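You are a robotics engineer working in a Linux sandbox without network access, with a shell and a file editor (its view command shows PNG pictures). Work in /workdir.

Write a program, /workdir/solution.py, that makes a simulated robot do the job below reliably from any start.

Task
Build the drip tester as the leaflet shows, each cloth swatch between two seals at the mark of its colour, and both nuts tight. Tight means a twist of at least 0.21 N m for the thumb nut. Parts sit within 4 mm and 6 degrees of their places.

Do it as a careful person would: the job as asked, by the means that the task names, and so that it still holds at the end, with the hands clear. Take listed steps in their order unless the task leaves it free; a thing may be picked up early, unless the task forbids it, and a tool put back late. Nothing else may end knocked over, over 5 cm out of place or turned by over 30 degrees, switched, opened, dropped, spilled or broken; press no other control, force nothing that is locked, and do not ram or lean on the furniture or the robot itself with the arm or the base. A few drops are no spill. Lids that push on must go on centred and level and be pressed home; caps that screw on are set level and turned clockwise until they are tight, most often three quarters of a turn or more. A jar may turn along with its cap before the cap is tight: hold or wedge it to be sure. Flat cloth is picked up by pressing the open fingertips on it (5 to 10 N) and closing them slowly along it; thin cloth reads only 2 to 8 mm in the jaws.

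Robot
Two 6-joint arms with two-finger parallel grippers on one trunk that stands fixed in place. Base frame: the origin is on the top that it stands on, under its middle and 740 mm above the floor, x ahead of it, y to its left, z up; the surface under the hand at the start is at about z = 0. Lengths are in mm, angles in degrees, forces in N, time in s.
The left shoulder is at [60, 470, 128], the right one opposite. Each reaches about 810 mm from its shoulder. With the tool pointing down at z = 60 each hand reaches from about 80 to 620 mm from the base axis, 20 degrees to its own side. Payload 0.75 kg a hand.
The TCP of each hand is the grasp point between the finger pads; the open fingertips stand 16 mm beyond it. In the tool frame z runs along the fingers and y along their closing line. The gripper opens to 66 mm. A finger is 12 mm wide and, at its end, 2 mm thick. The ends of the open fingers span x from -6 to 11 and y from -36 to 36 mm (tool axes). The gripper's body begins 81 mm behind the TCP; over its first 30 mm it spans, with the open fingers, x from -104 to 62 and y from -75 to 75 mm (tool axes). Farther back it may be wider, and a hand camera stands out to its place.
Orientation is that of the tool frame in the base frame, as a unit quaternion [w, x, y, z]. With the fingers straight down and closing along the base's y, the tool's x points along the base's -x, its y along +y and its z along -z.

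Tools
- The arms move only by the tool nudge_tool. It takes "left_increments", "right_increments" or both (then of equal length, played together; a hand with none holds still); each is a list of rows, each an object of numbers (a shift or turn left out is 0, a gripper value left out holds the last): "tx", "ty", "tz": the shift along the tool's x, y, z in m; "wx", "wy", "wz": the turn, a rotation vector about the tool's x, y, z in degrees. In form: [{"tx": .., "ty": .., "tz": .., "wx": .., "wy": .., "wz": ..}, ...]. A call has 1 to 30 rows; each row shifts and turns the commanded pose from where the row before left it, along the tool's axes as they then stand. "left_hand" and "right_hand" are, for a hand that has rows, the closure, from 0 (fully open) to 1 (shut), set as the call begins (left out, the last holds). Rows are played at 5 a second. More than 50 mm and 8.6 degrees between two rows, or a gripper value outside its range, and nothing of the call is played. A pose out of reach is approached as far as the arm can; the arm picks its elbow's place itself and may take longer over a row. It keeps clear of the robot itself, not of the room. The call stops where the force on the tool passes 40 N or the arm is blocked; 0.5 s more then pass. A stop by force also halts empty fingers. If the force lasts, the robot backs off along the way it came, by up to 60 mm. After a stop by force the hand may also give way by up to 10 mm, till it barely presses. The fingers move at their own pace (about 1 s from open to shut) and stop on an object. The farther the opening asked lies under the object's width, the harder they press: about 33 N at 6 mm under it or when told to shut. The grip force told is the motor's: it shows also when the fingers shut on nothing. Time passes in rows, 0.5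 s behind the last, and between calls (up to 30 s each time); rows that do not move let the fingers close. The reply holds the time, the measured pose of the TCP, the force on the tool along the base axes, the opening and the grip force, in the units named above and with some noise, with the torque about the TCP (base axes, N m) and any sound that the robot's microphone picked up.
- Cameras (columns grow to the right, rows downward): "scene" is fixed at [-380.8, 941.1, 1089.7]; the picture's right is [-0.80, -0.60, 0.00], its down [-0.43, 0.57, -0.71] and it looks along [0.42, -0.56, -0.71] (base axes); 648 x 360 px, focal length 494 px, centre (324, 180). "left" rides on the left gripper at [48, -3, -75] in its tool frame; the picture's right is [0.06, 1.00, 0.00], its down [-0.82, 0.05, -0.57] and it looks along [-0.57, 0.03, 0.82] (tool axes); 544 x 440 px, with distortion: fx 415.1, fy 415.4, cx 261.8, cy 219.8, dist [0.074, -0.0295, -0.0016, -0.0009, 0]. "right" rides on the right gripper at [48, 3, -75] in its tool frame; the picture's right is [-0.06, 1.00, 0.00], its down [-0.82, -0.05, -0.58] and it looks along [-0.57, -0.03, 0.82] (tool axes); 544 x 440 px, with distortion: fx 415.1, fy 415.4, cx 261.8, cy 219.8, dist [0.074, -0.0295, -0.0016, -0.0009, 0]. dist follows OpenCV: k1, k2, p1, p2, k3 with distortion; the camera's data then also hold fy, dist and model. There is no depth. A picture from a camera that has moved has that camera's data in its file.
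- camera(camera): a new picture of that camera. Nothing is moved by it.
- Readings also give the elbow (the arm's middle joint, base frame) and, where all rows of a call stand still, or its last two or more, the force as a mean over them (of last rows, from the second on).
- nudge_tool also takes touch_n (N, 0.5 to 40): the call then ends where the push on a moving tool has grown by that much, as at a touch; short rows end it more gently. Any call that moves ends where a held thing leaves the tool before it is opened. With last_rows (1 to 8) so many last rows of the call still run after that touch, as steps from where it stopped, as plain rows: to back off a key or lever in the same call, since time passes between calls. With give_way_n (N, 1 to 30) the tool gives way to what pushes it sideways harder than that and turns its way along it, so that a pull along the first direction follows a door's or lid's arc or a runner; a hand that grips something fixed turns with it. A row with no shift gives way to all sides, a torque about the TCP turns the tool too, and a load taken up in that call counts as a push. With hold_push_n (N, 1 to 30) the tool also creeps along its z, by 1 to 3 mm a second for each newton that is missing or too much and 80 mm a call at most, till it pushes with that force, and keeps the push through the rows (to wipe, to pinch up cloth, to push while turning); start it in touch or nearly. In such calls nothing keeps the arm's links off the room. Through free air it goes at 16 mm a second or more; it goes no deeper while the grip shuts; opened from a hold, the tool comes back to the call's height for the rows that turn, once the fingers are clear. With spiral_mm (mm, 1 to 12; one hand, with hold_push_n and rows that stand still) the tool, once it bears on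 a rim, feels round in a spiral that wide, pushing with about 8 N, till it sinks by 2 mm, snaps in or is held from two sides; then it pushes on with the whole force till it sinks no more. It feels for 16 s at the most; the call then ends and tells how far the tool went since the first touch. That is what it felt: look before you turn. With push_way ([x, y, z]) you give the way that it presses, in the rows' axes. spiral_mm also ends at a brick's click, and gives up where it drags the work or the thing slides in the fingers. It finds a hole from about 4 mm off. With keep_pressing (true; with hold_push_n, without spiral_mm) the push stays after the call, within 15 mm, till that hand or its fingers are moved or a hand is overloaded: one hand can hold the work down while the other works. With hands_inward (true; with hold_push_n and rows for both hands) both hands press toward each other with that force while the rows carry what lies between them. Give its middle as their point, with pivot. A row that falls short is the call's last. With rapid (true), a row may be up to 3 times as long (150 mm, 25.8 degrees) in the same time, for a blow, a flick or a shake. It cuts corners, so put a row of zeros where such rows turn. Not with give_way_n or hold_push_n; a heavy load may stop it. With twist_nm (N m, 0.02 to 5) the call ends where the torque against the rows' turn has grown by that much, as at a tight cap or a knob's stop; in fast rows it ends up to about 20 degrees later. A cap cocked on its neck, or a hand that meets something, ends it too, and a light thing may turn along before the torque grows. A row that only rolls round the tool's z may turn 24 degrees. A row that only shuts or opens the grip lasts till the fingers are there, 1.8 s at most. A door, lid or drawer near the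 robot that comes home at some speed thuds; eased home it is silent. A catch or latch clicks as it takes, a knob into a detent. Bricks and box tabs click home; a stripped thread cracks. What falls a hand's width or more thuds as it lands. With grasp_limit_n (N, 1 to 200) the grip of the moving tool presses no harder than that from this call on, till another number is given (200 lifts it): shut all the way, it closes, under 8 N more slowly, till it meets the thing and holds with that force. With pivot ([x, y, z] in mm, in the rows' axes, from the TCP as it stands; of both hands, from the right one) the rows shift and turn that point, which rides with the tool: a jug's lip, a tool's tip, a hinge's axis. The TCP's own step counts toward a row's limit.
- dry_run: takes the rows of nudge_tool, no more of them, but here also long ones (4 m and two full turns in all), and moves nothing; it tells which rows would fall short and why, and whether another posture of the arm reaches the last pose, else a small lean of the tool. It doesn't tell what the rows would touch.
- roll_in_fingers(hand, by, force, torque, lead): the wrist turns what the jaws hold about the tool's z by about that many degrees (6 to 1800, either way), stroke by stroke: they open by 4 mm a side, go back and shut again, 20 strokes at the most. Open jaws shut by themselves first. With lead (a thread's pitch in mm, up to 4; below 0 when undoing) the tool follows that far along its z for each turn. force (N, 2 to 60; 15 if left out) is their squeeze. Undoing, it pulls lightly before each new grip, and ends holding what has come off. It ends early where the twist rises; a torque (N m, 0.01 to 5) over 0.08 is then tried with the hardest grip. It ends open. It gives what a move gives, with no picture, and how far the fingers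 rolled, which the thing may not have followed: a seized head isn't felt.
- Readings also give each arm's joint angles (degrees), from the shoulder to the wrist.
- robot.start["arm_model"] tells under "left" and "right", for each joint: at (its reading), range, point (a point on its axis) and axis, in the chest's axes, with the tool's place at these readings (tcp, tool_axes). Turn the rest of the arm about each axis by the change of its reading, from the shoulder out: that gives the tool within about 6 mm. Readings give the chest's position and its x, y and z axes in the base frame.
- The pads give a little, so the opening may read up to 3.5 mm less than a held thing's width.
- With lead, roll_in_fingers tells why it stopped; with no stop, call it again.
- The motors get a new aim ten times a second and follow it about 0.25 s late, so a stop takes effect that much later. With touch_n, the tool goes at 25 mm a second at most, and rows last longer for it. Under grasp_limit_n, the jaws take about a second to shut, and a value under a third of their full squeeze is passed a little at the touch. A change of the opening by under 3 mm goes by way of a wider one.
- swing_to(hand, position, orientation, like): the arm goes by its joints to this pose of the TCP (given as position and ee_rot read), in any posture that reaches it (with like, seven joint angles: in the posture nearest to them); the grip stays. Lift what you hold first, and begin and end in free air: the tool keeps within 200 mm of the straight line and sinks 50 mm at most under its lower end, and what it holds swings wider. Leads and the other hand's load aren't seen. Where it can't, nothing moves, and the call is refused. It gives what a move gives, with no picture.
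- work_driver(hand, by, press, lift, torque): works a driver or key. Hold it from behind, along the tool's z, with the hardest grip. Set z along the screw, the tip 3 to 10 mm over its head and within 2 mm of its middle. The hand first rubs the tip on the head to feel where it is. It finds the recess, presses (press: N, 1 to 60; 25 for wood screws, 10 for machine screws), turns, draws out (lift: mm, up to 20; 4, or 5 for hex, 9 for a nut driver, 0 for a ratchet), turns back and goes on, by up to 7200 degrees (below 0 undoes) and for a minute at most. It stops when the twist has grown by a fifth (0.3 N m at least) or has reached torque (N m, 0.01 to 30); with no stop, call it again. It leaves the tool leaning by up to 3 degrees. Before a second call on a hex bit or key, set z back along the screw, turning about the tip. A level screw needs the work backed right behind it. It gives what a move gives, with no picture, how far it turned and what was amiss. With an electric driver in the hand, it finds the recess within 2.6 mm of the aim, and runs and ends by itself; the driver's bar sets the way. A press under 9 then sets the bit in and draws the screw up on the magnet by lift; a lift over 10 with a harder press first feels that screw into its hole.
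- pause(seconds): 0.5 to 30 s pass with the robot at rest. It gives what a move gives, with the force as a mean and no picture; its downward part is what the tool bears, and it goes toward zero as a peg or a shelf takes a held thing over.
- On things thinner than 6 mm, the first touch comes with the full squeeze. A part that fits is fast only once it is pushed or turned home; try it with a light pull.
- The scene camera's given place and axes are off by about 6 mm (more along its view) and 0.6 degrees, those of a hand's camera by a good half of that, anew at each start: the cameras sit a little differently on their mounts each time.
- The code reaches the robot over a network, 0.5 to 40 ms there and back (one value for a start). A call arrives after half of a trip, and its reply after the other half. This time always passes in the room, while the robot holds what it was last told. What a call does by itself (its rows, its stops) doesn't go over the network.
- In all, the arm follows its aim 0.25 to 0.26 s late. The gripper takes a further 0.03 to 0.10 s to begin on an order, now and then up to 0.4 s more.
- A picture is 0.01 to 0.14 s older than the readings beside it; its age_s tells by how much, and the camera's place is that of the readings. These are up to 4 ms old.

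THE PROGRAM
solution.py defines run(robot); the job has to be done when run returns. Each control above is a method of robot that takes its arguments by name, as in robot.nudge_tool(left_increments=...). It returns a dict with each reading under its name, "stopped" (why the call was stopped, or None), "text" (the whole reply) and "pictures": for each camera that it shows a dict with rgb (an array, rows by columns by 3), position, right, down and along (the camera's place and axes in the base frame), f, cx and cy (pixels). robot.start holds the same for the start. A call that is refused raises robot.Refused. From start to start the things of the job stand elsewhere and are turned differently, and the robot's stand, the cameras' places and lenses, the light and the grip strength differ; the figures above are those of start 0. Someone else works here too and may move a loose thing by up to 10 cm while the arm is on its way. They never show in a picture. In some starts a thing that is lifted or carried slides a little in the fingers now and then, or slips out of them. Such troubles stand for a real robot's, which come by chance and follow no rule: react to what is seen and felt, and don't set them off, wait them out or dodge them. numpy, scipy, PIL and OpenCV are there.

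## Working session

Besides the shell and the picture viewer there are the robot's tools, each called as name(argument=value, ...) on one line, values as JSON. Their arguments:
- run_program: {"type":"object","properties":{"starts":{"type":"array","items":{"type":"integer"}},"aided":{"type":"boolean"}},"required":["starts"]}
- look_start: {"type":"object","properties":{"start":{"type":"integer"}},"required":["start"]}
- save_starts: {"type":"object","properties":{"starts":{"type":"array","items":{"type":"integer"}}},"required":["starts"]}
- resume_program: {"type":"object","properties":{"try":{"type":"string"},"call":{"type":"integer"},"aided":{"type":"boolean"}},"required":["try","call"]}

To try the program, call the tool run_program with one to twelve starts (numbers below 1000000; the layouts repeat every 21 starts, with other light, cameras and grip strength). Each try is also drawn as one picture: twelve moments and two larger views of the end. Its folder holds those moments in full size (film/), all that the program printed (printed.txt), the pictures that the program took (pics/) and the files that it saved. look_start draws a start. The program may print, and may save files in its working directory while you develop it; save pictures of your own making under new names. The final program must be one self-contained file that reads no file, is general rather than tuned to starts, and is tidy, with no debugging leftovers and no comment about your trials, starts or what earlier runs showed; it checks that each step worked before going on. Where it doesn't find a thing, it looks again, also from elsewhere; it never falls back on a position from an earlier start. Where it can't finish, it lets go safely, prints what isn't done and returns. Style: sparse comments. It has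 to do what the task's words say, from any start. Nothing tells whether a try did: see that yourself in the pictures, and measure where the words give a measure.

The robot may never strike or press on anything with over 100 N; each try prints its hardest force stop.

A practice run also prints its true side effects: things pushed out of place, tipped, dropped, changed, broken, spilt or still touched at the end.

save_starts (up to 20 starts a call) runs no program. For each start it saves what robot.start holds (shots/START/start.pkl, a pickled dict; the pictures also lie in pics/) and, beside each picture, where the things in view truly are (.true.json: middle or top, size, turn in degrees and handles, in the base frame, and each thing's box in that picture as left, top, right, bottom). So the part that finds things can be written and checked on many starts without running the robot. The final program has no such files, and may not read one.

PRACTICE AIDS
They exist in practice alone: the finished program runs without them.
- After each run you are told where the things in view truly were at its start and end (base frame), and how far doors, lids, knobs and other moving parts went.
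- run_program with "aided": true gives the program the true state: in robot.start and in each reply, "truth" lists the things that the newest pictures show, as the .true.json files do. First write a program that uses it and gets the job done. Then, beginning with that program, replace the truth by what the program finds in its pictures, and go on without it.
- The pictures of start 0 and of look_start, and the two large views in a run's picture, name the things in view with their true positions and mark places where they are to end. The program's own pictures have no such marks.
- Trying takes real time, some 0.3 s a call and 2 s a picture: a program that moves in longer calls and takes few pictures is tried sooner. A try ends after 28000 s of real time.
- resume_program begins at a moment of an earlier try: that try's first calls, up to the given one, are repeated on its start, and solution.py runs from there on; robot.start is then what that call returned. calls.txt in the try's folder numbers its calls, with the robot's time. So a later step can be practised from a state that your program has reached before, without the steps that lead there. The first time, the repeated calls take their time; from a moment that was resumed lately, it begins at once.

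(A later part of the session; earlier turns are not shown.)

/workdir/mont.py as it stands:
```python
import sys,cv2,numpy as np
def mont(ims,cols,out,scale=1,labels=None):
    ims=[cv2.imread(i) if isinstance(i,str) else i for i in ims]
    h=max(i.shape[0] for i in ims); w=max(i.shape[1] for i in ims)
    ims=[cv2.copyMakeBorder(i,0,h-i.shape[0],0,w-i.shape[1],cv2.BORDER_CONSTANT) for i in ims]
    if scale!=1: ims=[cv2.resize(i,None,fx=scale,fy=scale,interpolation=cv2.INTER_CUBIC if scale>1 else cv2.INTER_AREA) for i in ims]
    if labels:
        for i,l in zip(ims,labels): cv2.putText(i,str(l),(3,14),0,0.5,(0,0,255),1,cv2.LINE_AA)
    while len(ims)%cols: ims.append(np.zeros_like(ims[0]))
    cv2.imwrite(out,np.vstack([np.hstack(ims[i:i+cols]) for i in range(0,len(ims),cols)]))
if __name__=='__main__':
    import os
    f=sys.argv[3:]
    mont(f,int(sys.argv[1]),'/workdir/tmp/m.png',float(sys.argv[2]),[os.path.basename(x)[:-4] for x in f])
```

run_program(starts=[9], aided=true)

```text
start 9: the program ran to its end; ended at 87 s after 98 calls; force stops 0; side effects: none; picture: runs/005_start9/film.png
truly, at the start (base frame, mm): drip tester base middle [211.0, -88.0, 63.0], turned -105.0 degrees; white lower plate middle [429.0, 41.0, 17.0], turned -91.0 degrees; teal upper plate middle [428.0, -235.0, 14.0], turned -87.0 degrees; tube yoke middle [524.0, -447.0, 9.0], turned 44.0 degrees; drip cup middle [241.0, 114.0, 18.0], turned -70.0 degrees; spacer sleeve middle [276.0, 221.0, 25.0], turned -23.0 degrees; rubber seal middle [342.0, 4.0, 4.0], turned 95.0 degrees; rubber seal middle [341.0, 237.0, 4.0], turned -116.0 degrees; blue swatch hoop middle [79.0, -290.0, 4.0], turned -56.0 degrees; water tube middle [269.0, -566.0, 60.0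], turned 120.0 degrees; funnel middle [136.0, 218.0, 28.0], turned -47.0 degrees; drip cup middle [432.0, 399.0, 18.0], turned 113.0 degrees; spacer sleeve middle [143.0, 136.0, 25.0], turned -108.0 degrees; rubber seal middle [338.0, 100.0, 4.0], turned -91.0 degrees; rubber seal middle [193.0, 351.0, 4.0], turned 152.0 degrees; orange swatch hoop middle [273.0, -288.0, 4.0], turned -68.0 degrees
truly, at the end (base frame, mm): drip tester base middle [211.0, -88.0, 63.0], turned -105.0 degrees; white lower plate middle [429.0, 41.0, 17.0], turned -91.0 degrees; teal upper plate middle [428.0, -235.0, 14.0], turned -87.0 degrees; tube yoke middle [524.0, -447.0, 9.0], turned 44.0 degrees; drip cup middle [241.0, 114.0, 18.0], turned -70.0 degrees; spacer sleeve middle [276.0, 221.0, 25.0], turned -23.0 degrees; rubber seal middle [342.0, 4.0, 4.0], turned 95.0 degrees; rubber seal middle [341.0, 237.0, 4.0], turned -116.0 degrees; blue swatch hoop middle [79.0, -290.0, 4.0], turned -56.0 degrees; water tube middle [269.0, -566.0, 60.0], turned 120.0 degrees; funnel middle [136.0, 218.0, 28.0], turned -47.0 degrees; drip cup middle [432.0, 399.0, 18.0], turned 113.0 degrees; spacer sleeve middle [143.0, 136.0, 25.0], turned -108.0 degrees; rubber seal middle [338.0, 100.0, 4.0], turned -91.0 degrees; rubber seal middle [193.0, 351.0, 4.0], turned 152.0 degrees; orange swatch hoop middle [273.0, -288.0, 4.0], turned -68.0 degrees
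.32 -7.3 ] [0.45 1.17 0.07] [-0.24  0.88  0.24  0.37  0.29 -0.43] None 
67 right 61.9 [-0.35 -2.53 -1.9 ] [ 0.07 -0.46 -0.03] [-0.36 -0.38  0.59 -0.22 -0.67 -0.26] None 
68 right 63.0 [ 2.55 -0.43  2.66] [-0.   -0.82  0.26] [ 0.04 -0.47 -0.36 -0.43  0.08  0.01] None 
  pic 69 (275, -375, 10) (150, None, 88)
70 right 64.4 [ 2.72 -1.52 -0.78] [-0.22  0.15 -0.11] [-0.6   0.73 -0.45 -0.16 -0.03 -0.53] None 
  pic 71 (275, -375, 10) (160, None, 55)
72 right 65.3 [ 2.67 -0.93 -0.42] [-0.09 -0.34 -0.14] [-0.57  0.55 -0.06 -0.15 -0.74 -0.46] None 
  pic 73 (275, -375, 10) (200, None, 40)
74 right 66.5 [-1.03 -1.83 -6.  ] [-0.45  0.16 -0.16] [-0.07 -0.23  1.07 -0.34 -0.59 -0.08] None 
75 right 68.4 [-0.04 -3.38 -2.4 ] [-0.68 -0.63 -0.47] [-0.14 -0.31  0.81 -0.53 -0.55  0.44] None 
76 right 69.5 [3.26 0.52 1.26] [-0.1  -1.02 -0.35] [-0.04  0.   -0.51 -0.43 -0.14  0.61] None 
  pic 77 (273, -288, 4) (160, None, 88)
78 right 70.9 [ 3.53 -0.32 -1.27] [-0.45 -0.2  -0.07] [-0.1   0.78 -0.54 -0.66 -0.09  0.25] None 
  pic 79 (273, -288, 4) (170, None, 55)
80 right 72.1 [ 2.33 -2.52 -7.4 ] [-0.84  0.13 -0.43] [-0.3   0.72  0.87 -0.57 -0.83  0.06] None 
81 right 74.4 [-0.85  2.6  -1.1 ] [ 0.24 -0.13  0.08] [ 0.25 -0.19  0.44  0.38 -0.19  0.05] None 
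82 right 75.1 [2.55 1.1  2.78] [ 0.01 -0.71  0.11] [ 0.25 -0.08 -0.69  0.38  0.11 -0.06] None 
  pic 83 (269, -566, 90) (190, None, 88)
84 right 76.8 [2.51 0.05 0.18] [ 0.35 -0.3   0.01] [-0.14  0.52 -0.36  0.41 -0.21 -0.26] None 
  pic 85 (269, -566, 90) (200, None, 50)
no (211, -88, 40) (300, None, 88)
86 right 77.5 [-0.19  1.35 -6.  ] [0.55 0.13 0.12] [-0.14  0.18  0.94  0.51 -0.77 -0.26] None 
87 right 80.4 [ 0.62 -5.11 -5.8 ] [-0.9  -0.5  -0.68] [-0.05 -0.25  1.46 -0.76 -0.56  0.64] None 
88 right 81.2 [ 1.22 -3.81 -5.8 ] [-0.89 -0.49 -0.59] [ 0.05 -0.05  1.16 -0.76 -0.46  0.64] None 
  pic 89 (211, -88, 40) (300, None, 60)
90 right 82.1 [ 3.61  0.39 -1.67] [-0.99 -0.35 -0.23] [-0.21  1.04 -0.59 -0.69  0.4   0.16] None 
  pic 91 (211, -88, 40) (300, None, 45)
92 right 82.8 [ 1.91 -3.11 -9.1 ] [-1.61 -0.08 -0.22] [-0.11  0.84  0.87 -0.69 -0.16  0.17] None 
93 right 84.6 [-0.79 -2.15 -4.1 ] [-0.72 -0.83  0.04] [ 0.45  0.02  0.98 -0.73 -0.56  0.53] None 
94 right 85.3 [0.31 0.05 0.07] [-0.32 -0.96  0.12] [ 0.45 -0.01 -0.11 -0.73 -0.13  0.53] None 
  pic 95 (185, -185, 100) (170, None, 88)
96 right 87.0 [ 2.3  -1.35 -1.82] [-1.02 -0.22 -0.24] [-0.09  0.63 -0.26 -0.69  0.37  0.27] None 
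  pic 97 (185, -185, 100) (180, None, 45)
```

```bash
cd /workdir; cat runs/005_start9/printed.txt | cut -c1-170
```

```text
no (640, 120, 200) (230, -5, 35)
no (640, 0, 200) (230, -15, 35)
1 left 0.8 [0.2 0.1 0. ] [0. 0. 0.] [ 0.09  0.08 -0.08 -0.09  0.07  0.02] None 
2 left 3.7 [-2.34 -0.03 -6.6 ] [ 1.31  0.74 -0.39] [ 0.36  0.76 -0.26 -0.39  0.9  -0.33] None 
3 left 4.4 [-0.14 -1.93 -6.89] [ 1.27  0.51 -0.39] [ 0.26  1.54 -1.42 -0.47  1.16 -0.37] None 
  pic 4 (580, 60, 100) (230, -15, 40)
no (429, 90, 20) (220, None, 85)
5 left 5.1 [-1.44 -0.23 -6.4 ] [ 1.24  0.52 -0.17] [ 0.36  0.96 -0.46 -0.49  0.8  -0.03] None 
6 left 6.7 [  5.28  -0.82 -10.2 ] [1.44 0.27 0.81] [-0.09  1.96 -1.08 -0.76  0.44  0.64] None 
7 left 7.6 [3.88 0.78 2.39] [ 0.69 -0.27  0.56] [-0.09  0.58 -1.38 -0.76  1.11  0.63] None 
  pic 8 (429, 90, 20) (200, None, 55)
9 left 9.3 [ 2.24  1.56 -7.74] [ 1.4   0.38 -0.03] [-0.25  1.4  -0.57 -0.07  0.44 -0.56] None 
  pic 10 (429, 90, 20) (220, -10, 35)
11 left 10.5 [  3.34   2.16 -16.4 ] [2.06 0.07 0.67] [-0.05  1.68  0.82 -1.15 -0.35  0.93] None 
12 left 12.6 [-0.6   2.84 -3.6 ] [ 0.64 -0.33  0.44] [-0.16 -0.12  0.92 -0.53 -0.88  0.27] None 
13 left 13.7 [3.1  1.74 2.12] [ 0.26 -0.55  0.08] [-0.26  0.16 -0.86 -0.34  0.22 -0.05] None 
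  pic 14 (432, 399, 20) (170, None, 88)
15 left 15.1 [ 2.99  0.75 -2.53] [0.38 0.56 0.16] [-0.04  1.16 -0.88 -0.36  0.43  0.14] None 
  pic 16 (432, 399, 20) (170, None, 55)
17 left 16.3 [ 2.08 -0.38  0.92] [0.45 0.69 0.19] [ 0.3   0.74 -1.14 -0.81  1.12  0.9 ] None 
  pic 18 (432, 399, 20) (190, None, 32)
19 left 17.4 [-1.02 -0.68 -7.4 ] [0.27 0.94 0.03] [ 0.3   0.64  0.69 -0.31 -0.41  0.39] None 
unreachable left [419.06 264.02 200.  ]
20 left 19.5 [ 0.34  1.88 -0.37] [ 0.19 -0.06  0.  ] [-0.17  0.03  0.09 -0.23 -0.01 -0.05] None 
  pic 21 (425, 260, 20) (200, None, 88)
22 left 21.3 [ 2.36 -0.84 -3.71] [ 0.81  0.5  -0.01] [ 0.16  1.26 -0.79 -0.57  0.45  0.35] None 
  pic 23 (425, 260, 20) (200, None, 45)
24 left 22.4 [-1.94  1.16 -9.4 ] [ 1.05  0.91 -0.01] [ 0.26  0.72  0.97 -0.47 -0.37  0.26] None 
25 left 24.1 [-0.3   2.25 -3.3 ] [ 0.59 -0.1   0.15] [-0.01  0.    0.72 -0.33 -0.41  0.16] None 
26 left 25.0 [1.9  0.75 1.22] [ 0.18 -0.52 -0.08] [-0.11  0.07 -0.35 -0.53  0.19 -0.05] None 
  pic 27 (276, 221, 30) (170, None, 88)
28 left 26.4 [ 2.18 -0.27 -2.02] [ 0.99 -0.18 -0.17] [ 0.32  1.1  -0.7  -0.86  0.32  0.46] None 
  pic 29 (276, 221, 30) (180, None, 55)
30 left 27.5 [-0.82  2.43 -9.5 ] [ 1.45  0.23 -0.07] [ 0.42  0.76  1.16 -0.76 -0.51  0.47] None 
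31 left 29.0 [ 1.26  3.6  -3.7 ] [ 0.8  -0.56  0.07] [-0.06  0.04  0.9  -0.62 -0.32  0.27] None 
32 left 29.9 [3.66 0.3  1.82] [ 0.31 -0.84 -0.33] [-0.06  0.09 -0.46 -0.93  0.49  0.05] None 
  pic 33 (136, 218, 30) (170, None, 88)
34 left 31.3 [3.63 0.81 0.08] [ 1.2  -0.57 -0.06] [-0.11  0.85 -0.67 -1.06  0.84  0.09] None 
  pic 35 (136, 218, 30) (180, None, 55)
36 left 32.4 [ 2.79 -0.27  0.41] [ 0.71 -0.59 -0.14] [ 0.08  0.83 -0.58 -1.03  0.36  0.3 ] None 
  pic 37 (136, 218, 30) (200, None, 38)
38 left 33.5 [ 1.19  2.83 -6.2 ] [ 1.35 -0.52 -0.12] [ 0.38  0.43  0.82 -0.82  0.06  0.09] None 
39 left 35.3 [-0.9   0.05 -0.2 ] [ 0.57  0.08 -0.6 ] [ 0.29  0.14 -0.15 -0.45  0.32 -0.24] None 
40 left 36.4 [ 2.   -1.75  4.12] [ 0.16 -0.38 -0.45] [ 0.29  0.12 -1.12 -0.45  0.81 -0.06] None 
  pic 41 (341, 237, 4) (190, None, 70)
42 left 37.5 [-0.2  -0.35 -9.9 ] [ 1.35  1.02 -0.32] [ 0.29  1.44  0.35 -0.45 -0.18 -0.04] None 
43 left 39.2 [ 4.3 -1.8  0.5] [ 0.11  0.23 -0.46] [ 0.5   1.04 -0.91 -0.1   0.18 -0.1 ] None 
no (640, -90, 200) (230, 15, 35)
44 right 40.0 [-0.1 -0.1 -0.2] [0. 0. 0.] [ 0.    0.02  0.02 -0.03 -0.09  0.  ] None 
45 right 42.5 [-1.78 -2.03 -6.  ] [-1.01  0.6   0.01] [ 0.13  0.2   0.77 -0.34  0.27 -0.11] None 
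46 right 43.3 [ 0.22 -0.53 -3.81] [-0.71  0.19  0.03] [ 0.13  0.56 -0.17 -0.44  0.33 -0.05] None 
  pic 47 (590, -90, 110) (230, 15, 40)
48 right 44.1 [-0.18 -0.83 -5.6 ] [-0.97  0.38  0.  ] [ 0.13  0.5   0.27 -0.44  0.17 -0.01] None 
49 right 45.8 [ 4.08  2.07 -4.2 ] [-0.65 -0.19 -0.19] [ 0.23  1.43 -1.56 -0.43  0.29  0.33] None 
50 right 46.7 [ 2.28  1.67 -2.52] [-0.56  0.1   0.01] [ 0.23  1.15 -1.18 -0.34  0.48  0.22] None 
  pic 51 (428, -270, 20) (220, None, 85)
52 right 48.0 [ 1.97 -0.3  -3.05] [-0.53  0.42  0.07] [-0.05  1.02 -0.64 -0.37  0.37  0.12] None 
  pic 53 (428, -270, 20) (200, None, 55)
54 right 49.6 [ 2.88 -2.24 -1.67] [-0.64  0.06 -0.11] [-0.44  0.68 -0.37 -0.39  0.14 -0.23] None 
  pic 55 (428, -270, 20) (220, 10, 33)
56 right 50.7 [ 0.58 -3.24 -8.8 ] [-0.9   0.5  -0.28] [-0.34  0.62  0.97 -0.36 -0.64  0.04] None 
57 right 52.6 [-1.33 -0.81 -1.5 ] [-0.23  0.26 -0.49] [-0.09 -0.16  0.83 -0.04 -0.32  0.33] None 
58 right 53.5 [1.47 0.39 2.  ] [ 0.1   0.03 -0.1 ] [ 0.01  0.52 -1.1   0.15  0.72  0.01] None 
  pic 59 (524, -447, 10) (190, None, 80)
60 right 54.9 [ 1.73 -0.42 -4.07] [ 0.09  0.89 -0.1 ] [-0.17  1.29 -1.05  0.13  0.71 -0.2 ] None 
  pic 61 (524, -447, 10) (180, None, 55)
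62 right 56.6 [ 7.78  1.64 13.07] [ 0.56 -1.79  0.03] [-0.13 -0.82 -1.55  0.58  0.4  -0.91] None 
  pic 63 (524, -447, 10) (200, -20, 30)
64 right 58.6 [-1.81  2.18 -1.08] [-0.16  0.14 -0.21] [ 0.46 -0.07  0.35 -0.34 -0.27  0.7 ] None 
  pic 65 (524, -447, 10) (200, 30, 33)
66 right 59.8 [-1.01 -0.32 -7.3 ] [0.45 1.17 0.07] [-0.24  0.88  0.24  0.37  0.29 -0.43] None 
67 right 61.9 [-0.35 -2.53 -1.9 ] [ 0.07 -0.46 -0.03] [-0.36 -0.38  0.59 -0.22 -0.67 -0.26] None 
68 right 63.0 [ 2.55 -0.43  2.66] [-0.   -0.82  0.26] [ 0.04 -0.47 -0.36 -0.43  0.08  0.01] None 
  pic 69 (275, -375, 10) (150, None, 88)
70 right 64.4 [ 2.72 -1.52 -0.78] [-0.22  0.15 -0.11] [-0.6   0.73 -0.45 -0.16 -0.03 -0.53] None 
  pic 71 (275, -375, 10) (160, None, 55)
72 right 65.3 [ 2.67 -0.93 -0.42] [-0.09 -0.34 -0.14] [-0.57  0.55 -0.06 -0.15 -0.74 -0.46] None 
  pic 73 (275, -375, 10) (200, None, 40)
74 right 66.5 [-1.03 -1.83 -6.  ] [-0.45  0.16 -0.16] [-0.07 -0.23  1.07 -0.34 -0.59 -0.08] None 
75 right 68.4 [-0.04 -3.38 -2.4 ] [-0.68 -0.63 -0.47] [-0.14 -0.31  0.81 -0.53 -0.55  0.44] None 
76 right 69.5 [3.26 0.52 1.26] [-0.1  -1.02 -0.35] [-0.04  0.   -0.51 -0.43 -0.14  0.61] None 
  pic 77 (273, -288, 4) (160, None, 88)
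78 right 70.9 [ 3.53 -0.32 -1.27] [-0.45 -0.2  -0.07] [-0.1   0.78 -0.54 -0.66 -0.09  0.25] None 
  pic 79 (273, -288, 4) (170, None, 55)
80 right 72.1 [ 2.33 -2.52 -7.4 ] [-0.84  0.13 -0.43] [-0.3   0.72  0.87 -0.57 -0.83  0.06] None 
81 right 74.4 [-0.85  2.6  -1.1 ] [ 0.24 -0.13  0.08] [ 0.25 -0.19  0.44  0.38 -0.19  0.05] None 
82 right 75.1 [2.55 1.1  2.78] [ 0.01 -0.71  0.11] [ 0.25 -0.08 -0.69  0.38  0.11 -0.06] None 
  pic 83 (269, -566, 90) (190, None, 88)
84 right 76.8 [2.51 0.05 0.18] [ 0.35 -0.3   0.01] [-0.14  0.52 -0.36  0.41 -0.21 -0.26] None 
  pic 85 (269, -566, 90) (200, None, 50)
no (211, -88, 40) (300, None, 88)
86 right 77.5 [-0.19  1.35 -6.  ] [0.55 0.13 0.12] [-0.14  0.18  0.94  0.51 -0.77 -0.26] None 
87 right 80.4 [ 0.62 -5.11 -5.8 ] [-0.9  -0.5  -0.68] [-0.05 -0.25  1.46 -0.76 -0.56  0.64] None 
88 right 81.2 [ 1.22 -3.81 -5.8 ] [-0.89 -0.49 -0.59] [ 0.05 -0.05  1.16 -0.76 -0.46  0.64] None 
  pic 89 (211, -88, 40) (300, None, 60)
90 right 82.1 [ 3.61  0.39 -1.67] [-0.99 -0.35 -0.23] [-0.21  1.04 -0.59 -0.69  0.4   0.16] None 
  pic 91 (211, -88, 40) (300, None, 45)
92 right 82.8 [ 1.91 -3.11 -9.1 ] [-1.61 -0.08 -0.22] [-0.11  0.84  0.87 -0.69 -0.16  0.17] None 
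93 right 84.6 [-0.79 -2.15 -4.1 ] [-0.72 -0.83  0.04] [ 0.45  0.02  0.98 -0.73 -0.56  0.53] None 
94 right 85.3 [0.31 0.05 0.07] [-0.32 -0.96  0.12] [ 0.45 -0.01 -0.11 -0.73 -0.13  0.53] None 
  pic 95 (185, -185, 100) (170, None, 88)
96 right 87.0 [ 2.3  -1.35 -1.82] [-1.02 -0.22 -0.24] [-0.09  0.63 -0.26 -0.69  0.37  0.27] None 
  pic 97 (185, -185, 100) (180, None, 45)
```

```bash
cd /workdir; cat > dev/show.py <<'EOF'
import sys,glob; sys.path.insert(0,'/workdir')
from mont import *
run=glob.glob(f'/workdir/runs/{int(sys.argv[1]):03d}_*')[0]; cols=int(sys.argv[2]); sc=float(sys.argv[3])
ims=[];lab=[]
for a in sys.argv[4:]:
    f=sorted(glob.glob(f'{run}/pics/{int(a):03d}_*.png'))[0]
    im=cv2.imread(f)
    ims.append(im if 'scene' in f else cv2.rotate(im,cv2.ROTATE_180)); lab.append(a)
mont(ims,cols,'/workdir/tmp/m.png',sc,lab)
EOF
python3 dev/show.py 5 2 1.7 4 47; cp tmp/m.png tmp/a.png; python3 dev/show.py 5 4 0.9 8 10 14 16 18 21 23 27 29 33 35 37; cp tmp/m.png tmp/b.png;  python3 dev/show.py 5 4 0.9 51 53 55 59 61 63 65 69 71 73 77 79 83 85 89 97
```

```text
Traceback (most recent call last):
  File "/workdir/dev/show.py", line 6, in <module>
    f=sorted(glob.glob(f'{run}/pics/{int(a):03d}_*.png'))[0]
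      ~~~~~~~~~~~~~~~~~~~~~~~~~~~~~~~~~~~~~~~~~~~~~~~~~~~^^^
IndexError: list index out of range
Traceback (most recent call last):
  File "/workdir/dev/show.py", line 6, in <module>
    f=sorted(glob.glob(f'{run}/pics/{int(a):03d}_*.png'))[0]
      ~~~~~~~~~~~~~~~~~~~~~~~~~~~~~~~~~~~~~~~~~~~~~~~~~~~^^^
IndexError: list index out of range
```

View /workdir/tmp/a.png

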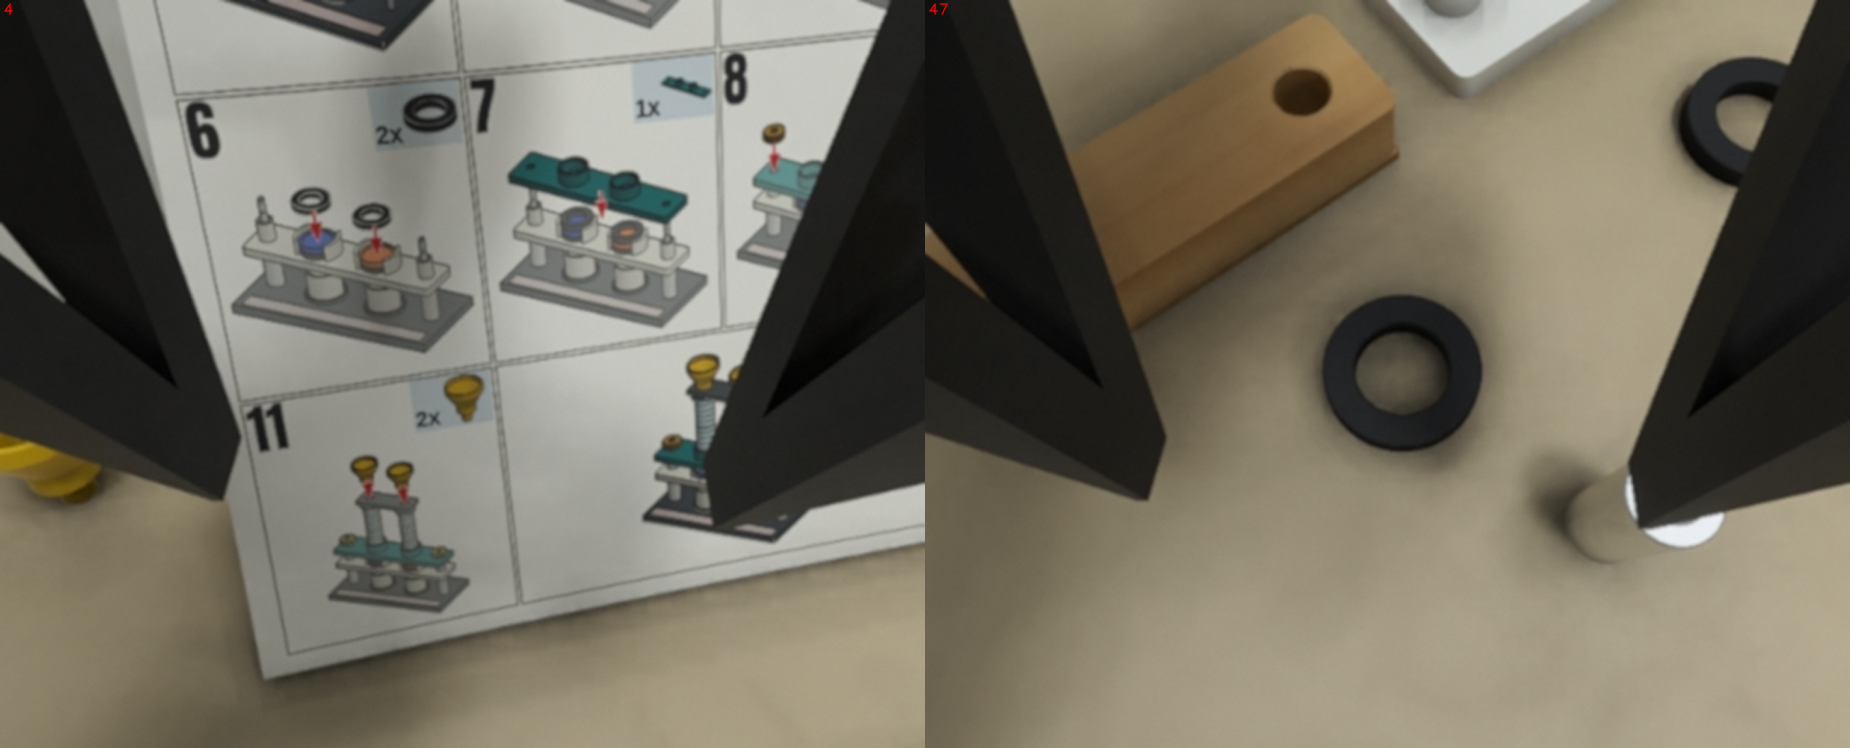

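View /workdir/tmp/b.png

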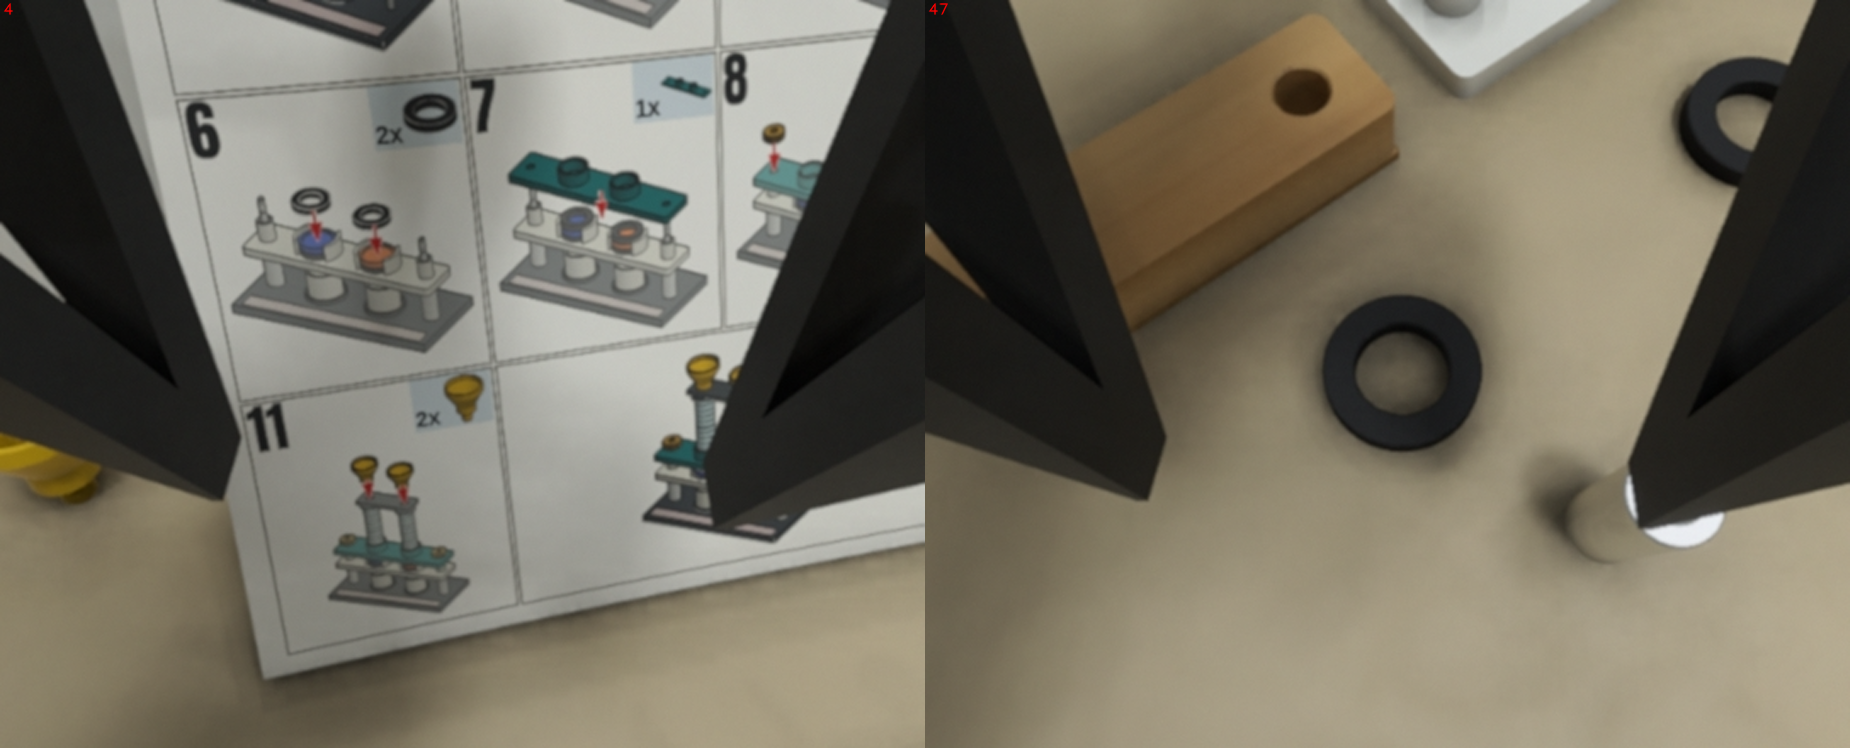

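View /workdir/tmp/m.png

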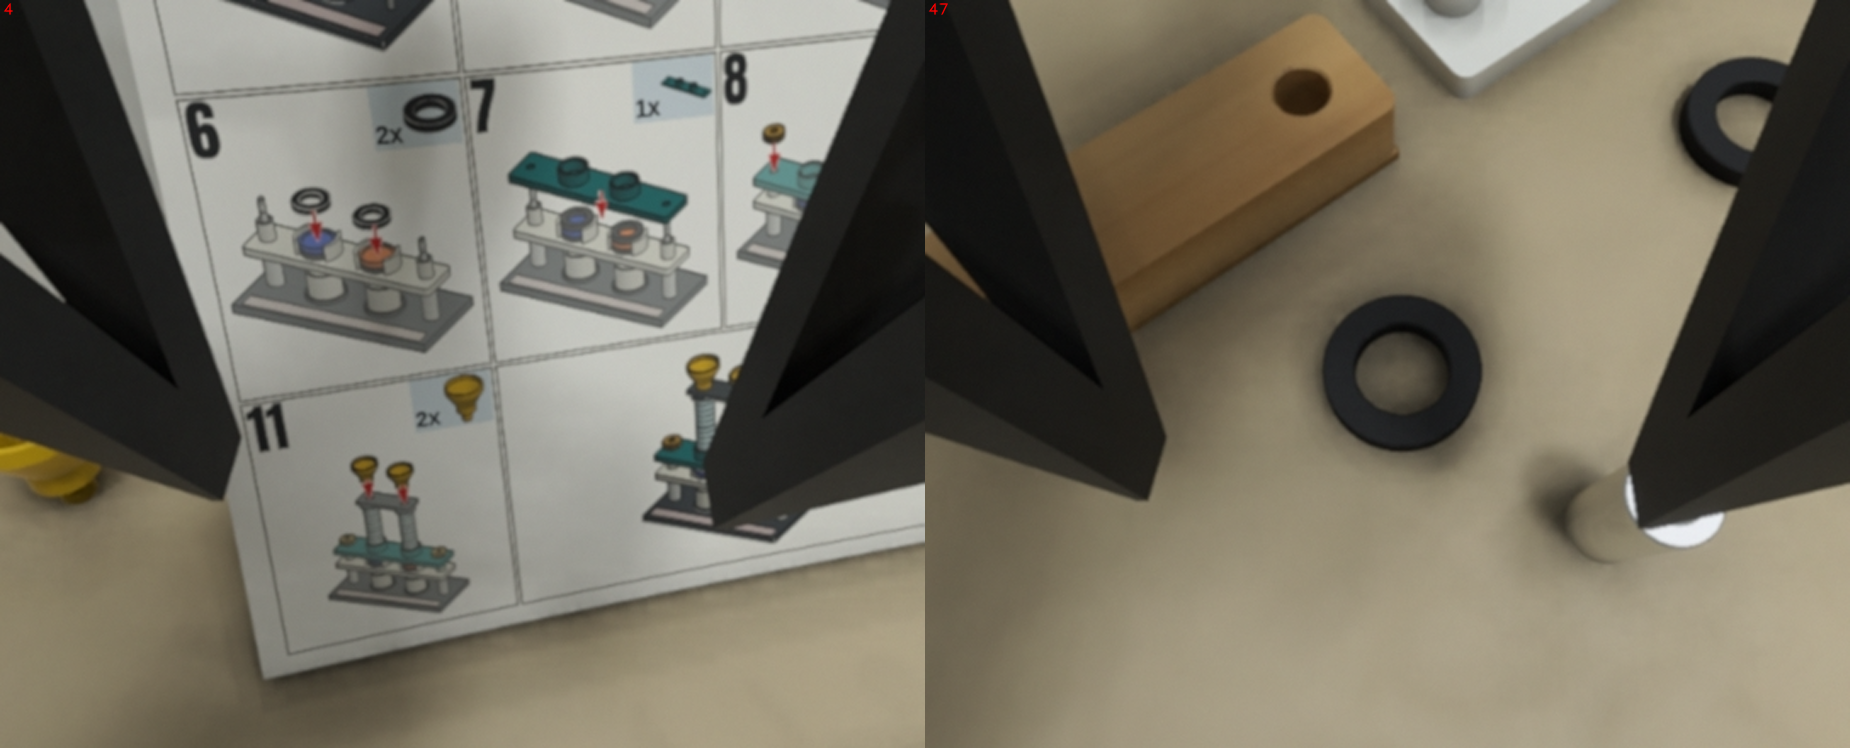

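```bash
cd /workdir; ls runs/005_start9/pics/*.png | xargs -n1 basename | tr '\n' ' '; cat > dev/logs.py <<'EOF'
import pickle,glob,cv2,os
def rundir(n): return glob.glob(f'/workdir/runs/{int(n):03d}_*')[0]
def load(n,rgb=True):
    d=rundir(n); out=[]
    with open(d+'/log.pkl','rb') as f:
        while True:
            try: out.append(pickle.load(f))
            except EOFError: break
    files=sorted(glob.glob(d+'/pics/*.png'),key=lambda f:int(os.path.basename(f).split('_')[0]))
    first=int(os.path.basename(files[0]).split('_')[0])
    st=[f for f in files if int(os.path.basename(f).split('_')[0])==first]; rest=files[len(st):]
    for k,name,kw,r,dt in out:
        for c,p in (r.get('pictures') or {}).items():
            f=[x for x in st if x.endswith(c+'.png')][0] if k==0 else (rest.pop(0) if rest else None)
            p['file']=f
            if rgb and f: p['rgb']=cv2.imread(f)[:,:,::-1].copy()
    return out
EOF
cat > dev/show.py <<'EOF'
import sys,glob; sys.path.insert(0,'/workdir')
from mont import *
from logs import *
L=load(sys.argv[1],False); cols=int(sys.argv[2]); sc=float(sys.argv[3])
ims=[];lab=[]
for a in sys.argv[4:]:
    f=list(L[int(a)][3]['pictures'].values())[0]['file']
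    im=cv2.imread(f)
    ims.append(im if 'scene' in f else cv2.rotate(im,cv2.ROTATE_180)); lab.append(a)
mont(ims,cols,'/workdir/tmp/m.png',sc,lab)
EOF
python3 dev/show.py 5 4 0.9 8 10 14 16 18 21 23 27 29 33 35 37; cp tmp/m.png tmp/b.png;  python3 dev/show.py 5 4 0.9 51 53 55 59 61 63 65 69 71 73 77 79 83 85 89 97
```

```text
000_left.png 000_right.png 000_scene.png 004_left.png 009_left.png 011_left.png 016_left.png 018_left.png 021_left.png 024_left.png 026_left.png 031_left.png 033_left.png 038_left.png 040_left.png 042_left.png 047_left.png 054_right.png 059_right.png 061_right.png 063_right.png 068_right.png 070_right.png 072_right.png 075_right.png 079_right.png 082_right.png 084_right.png 089_right.png 091_right.png 096_right.png 098_right.png 103_right.png 105_right.png 109_right.png 112_right.png 113_scene.png 
```

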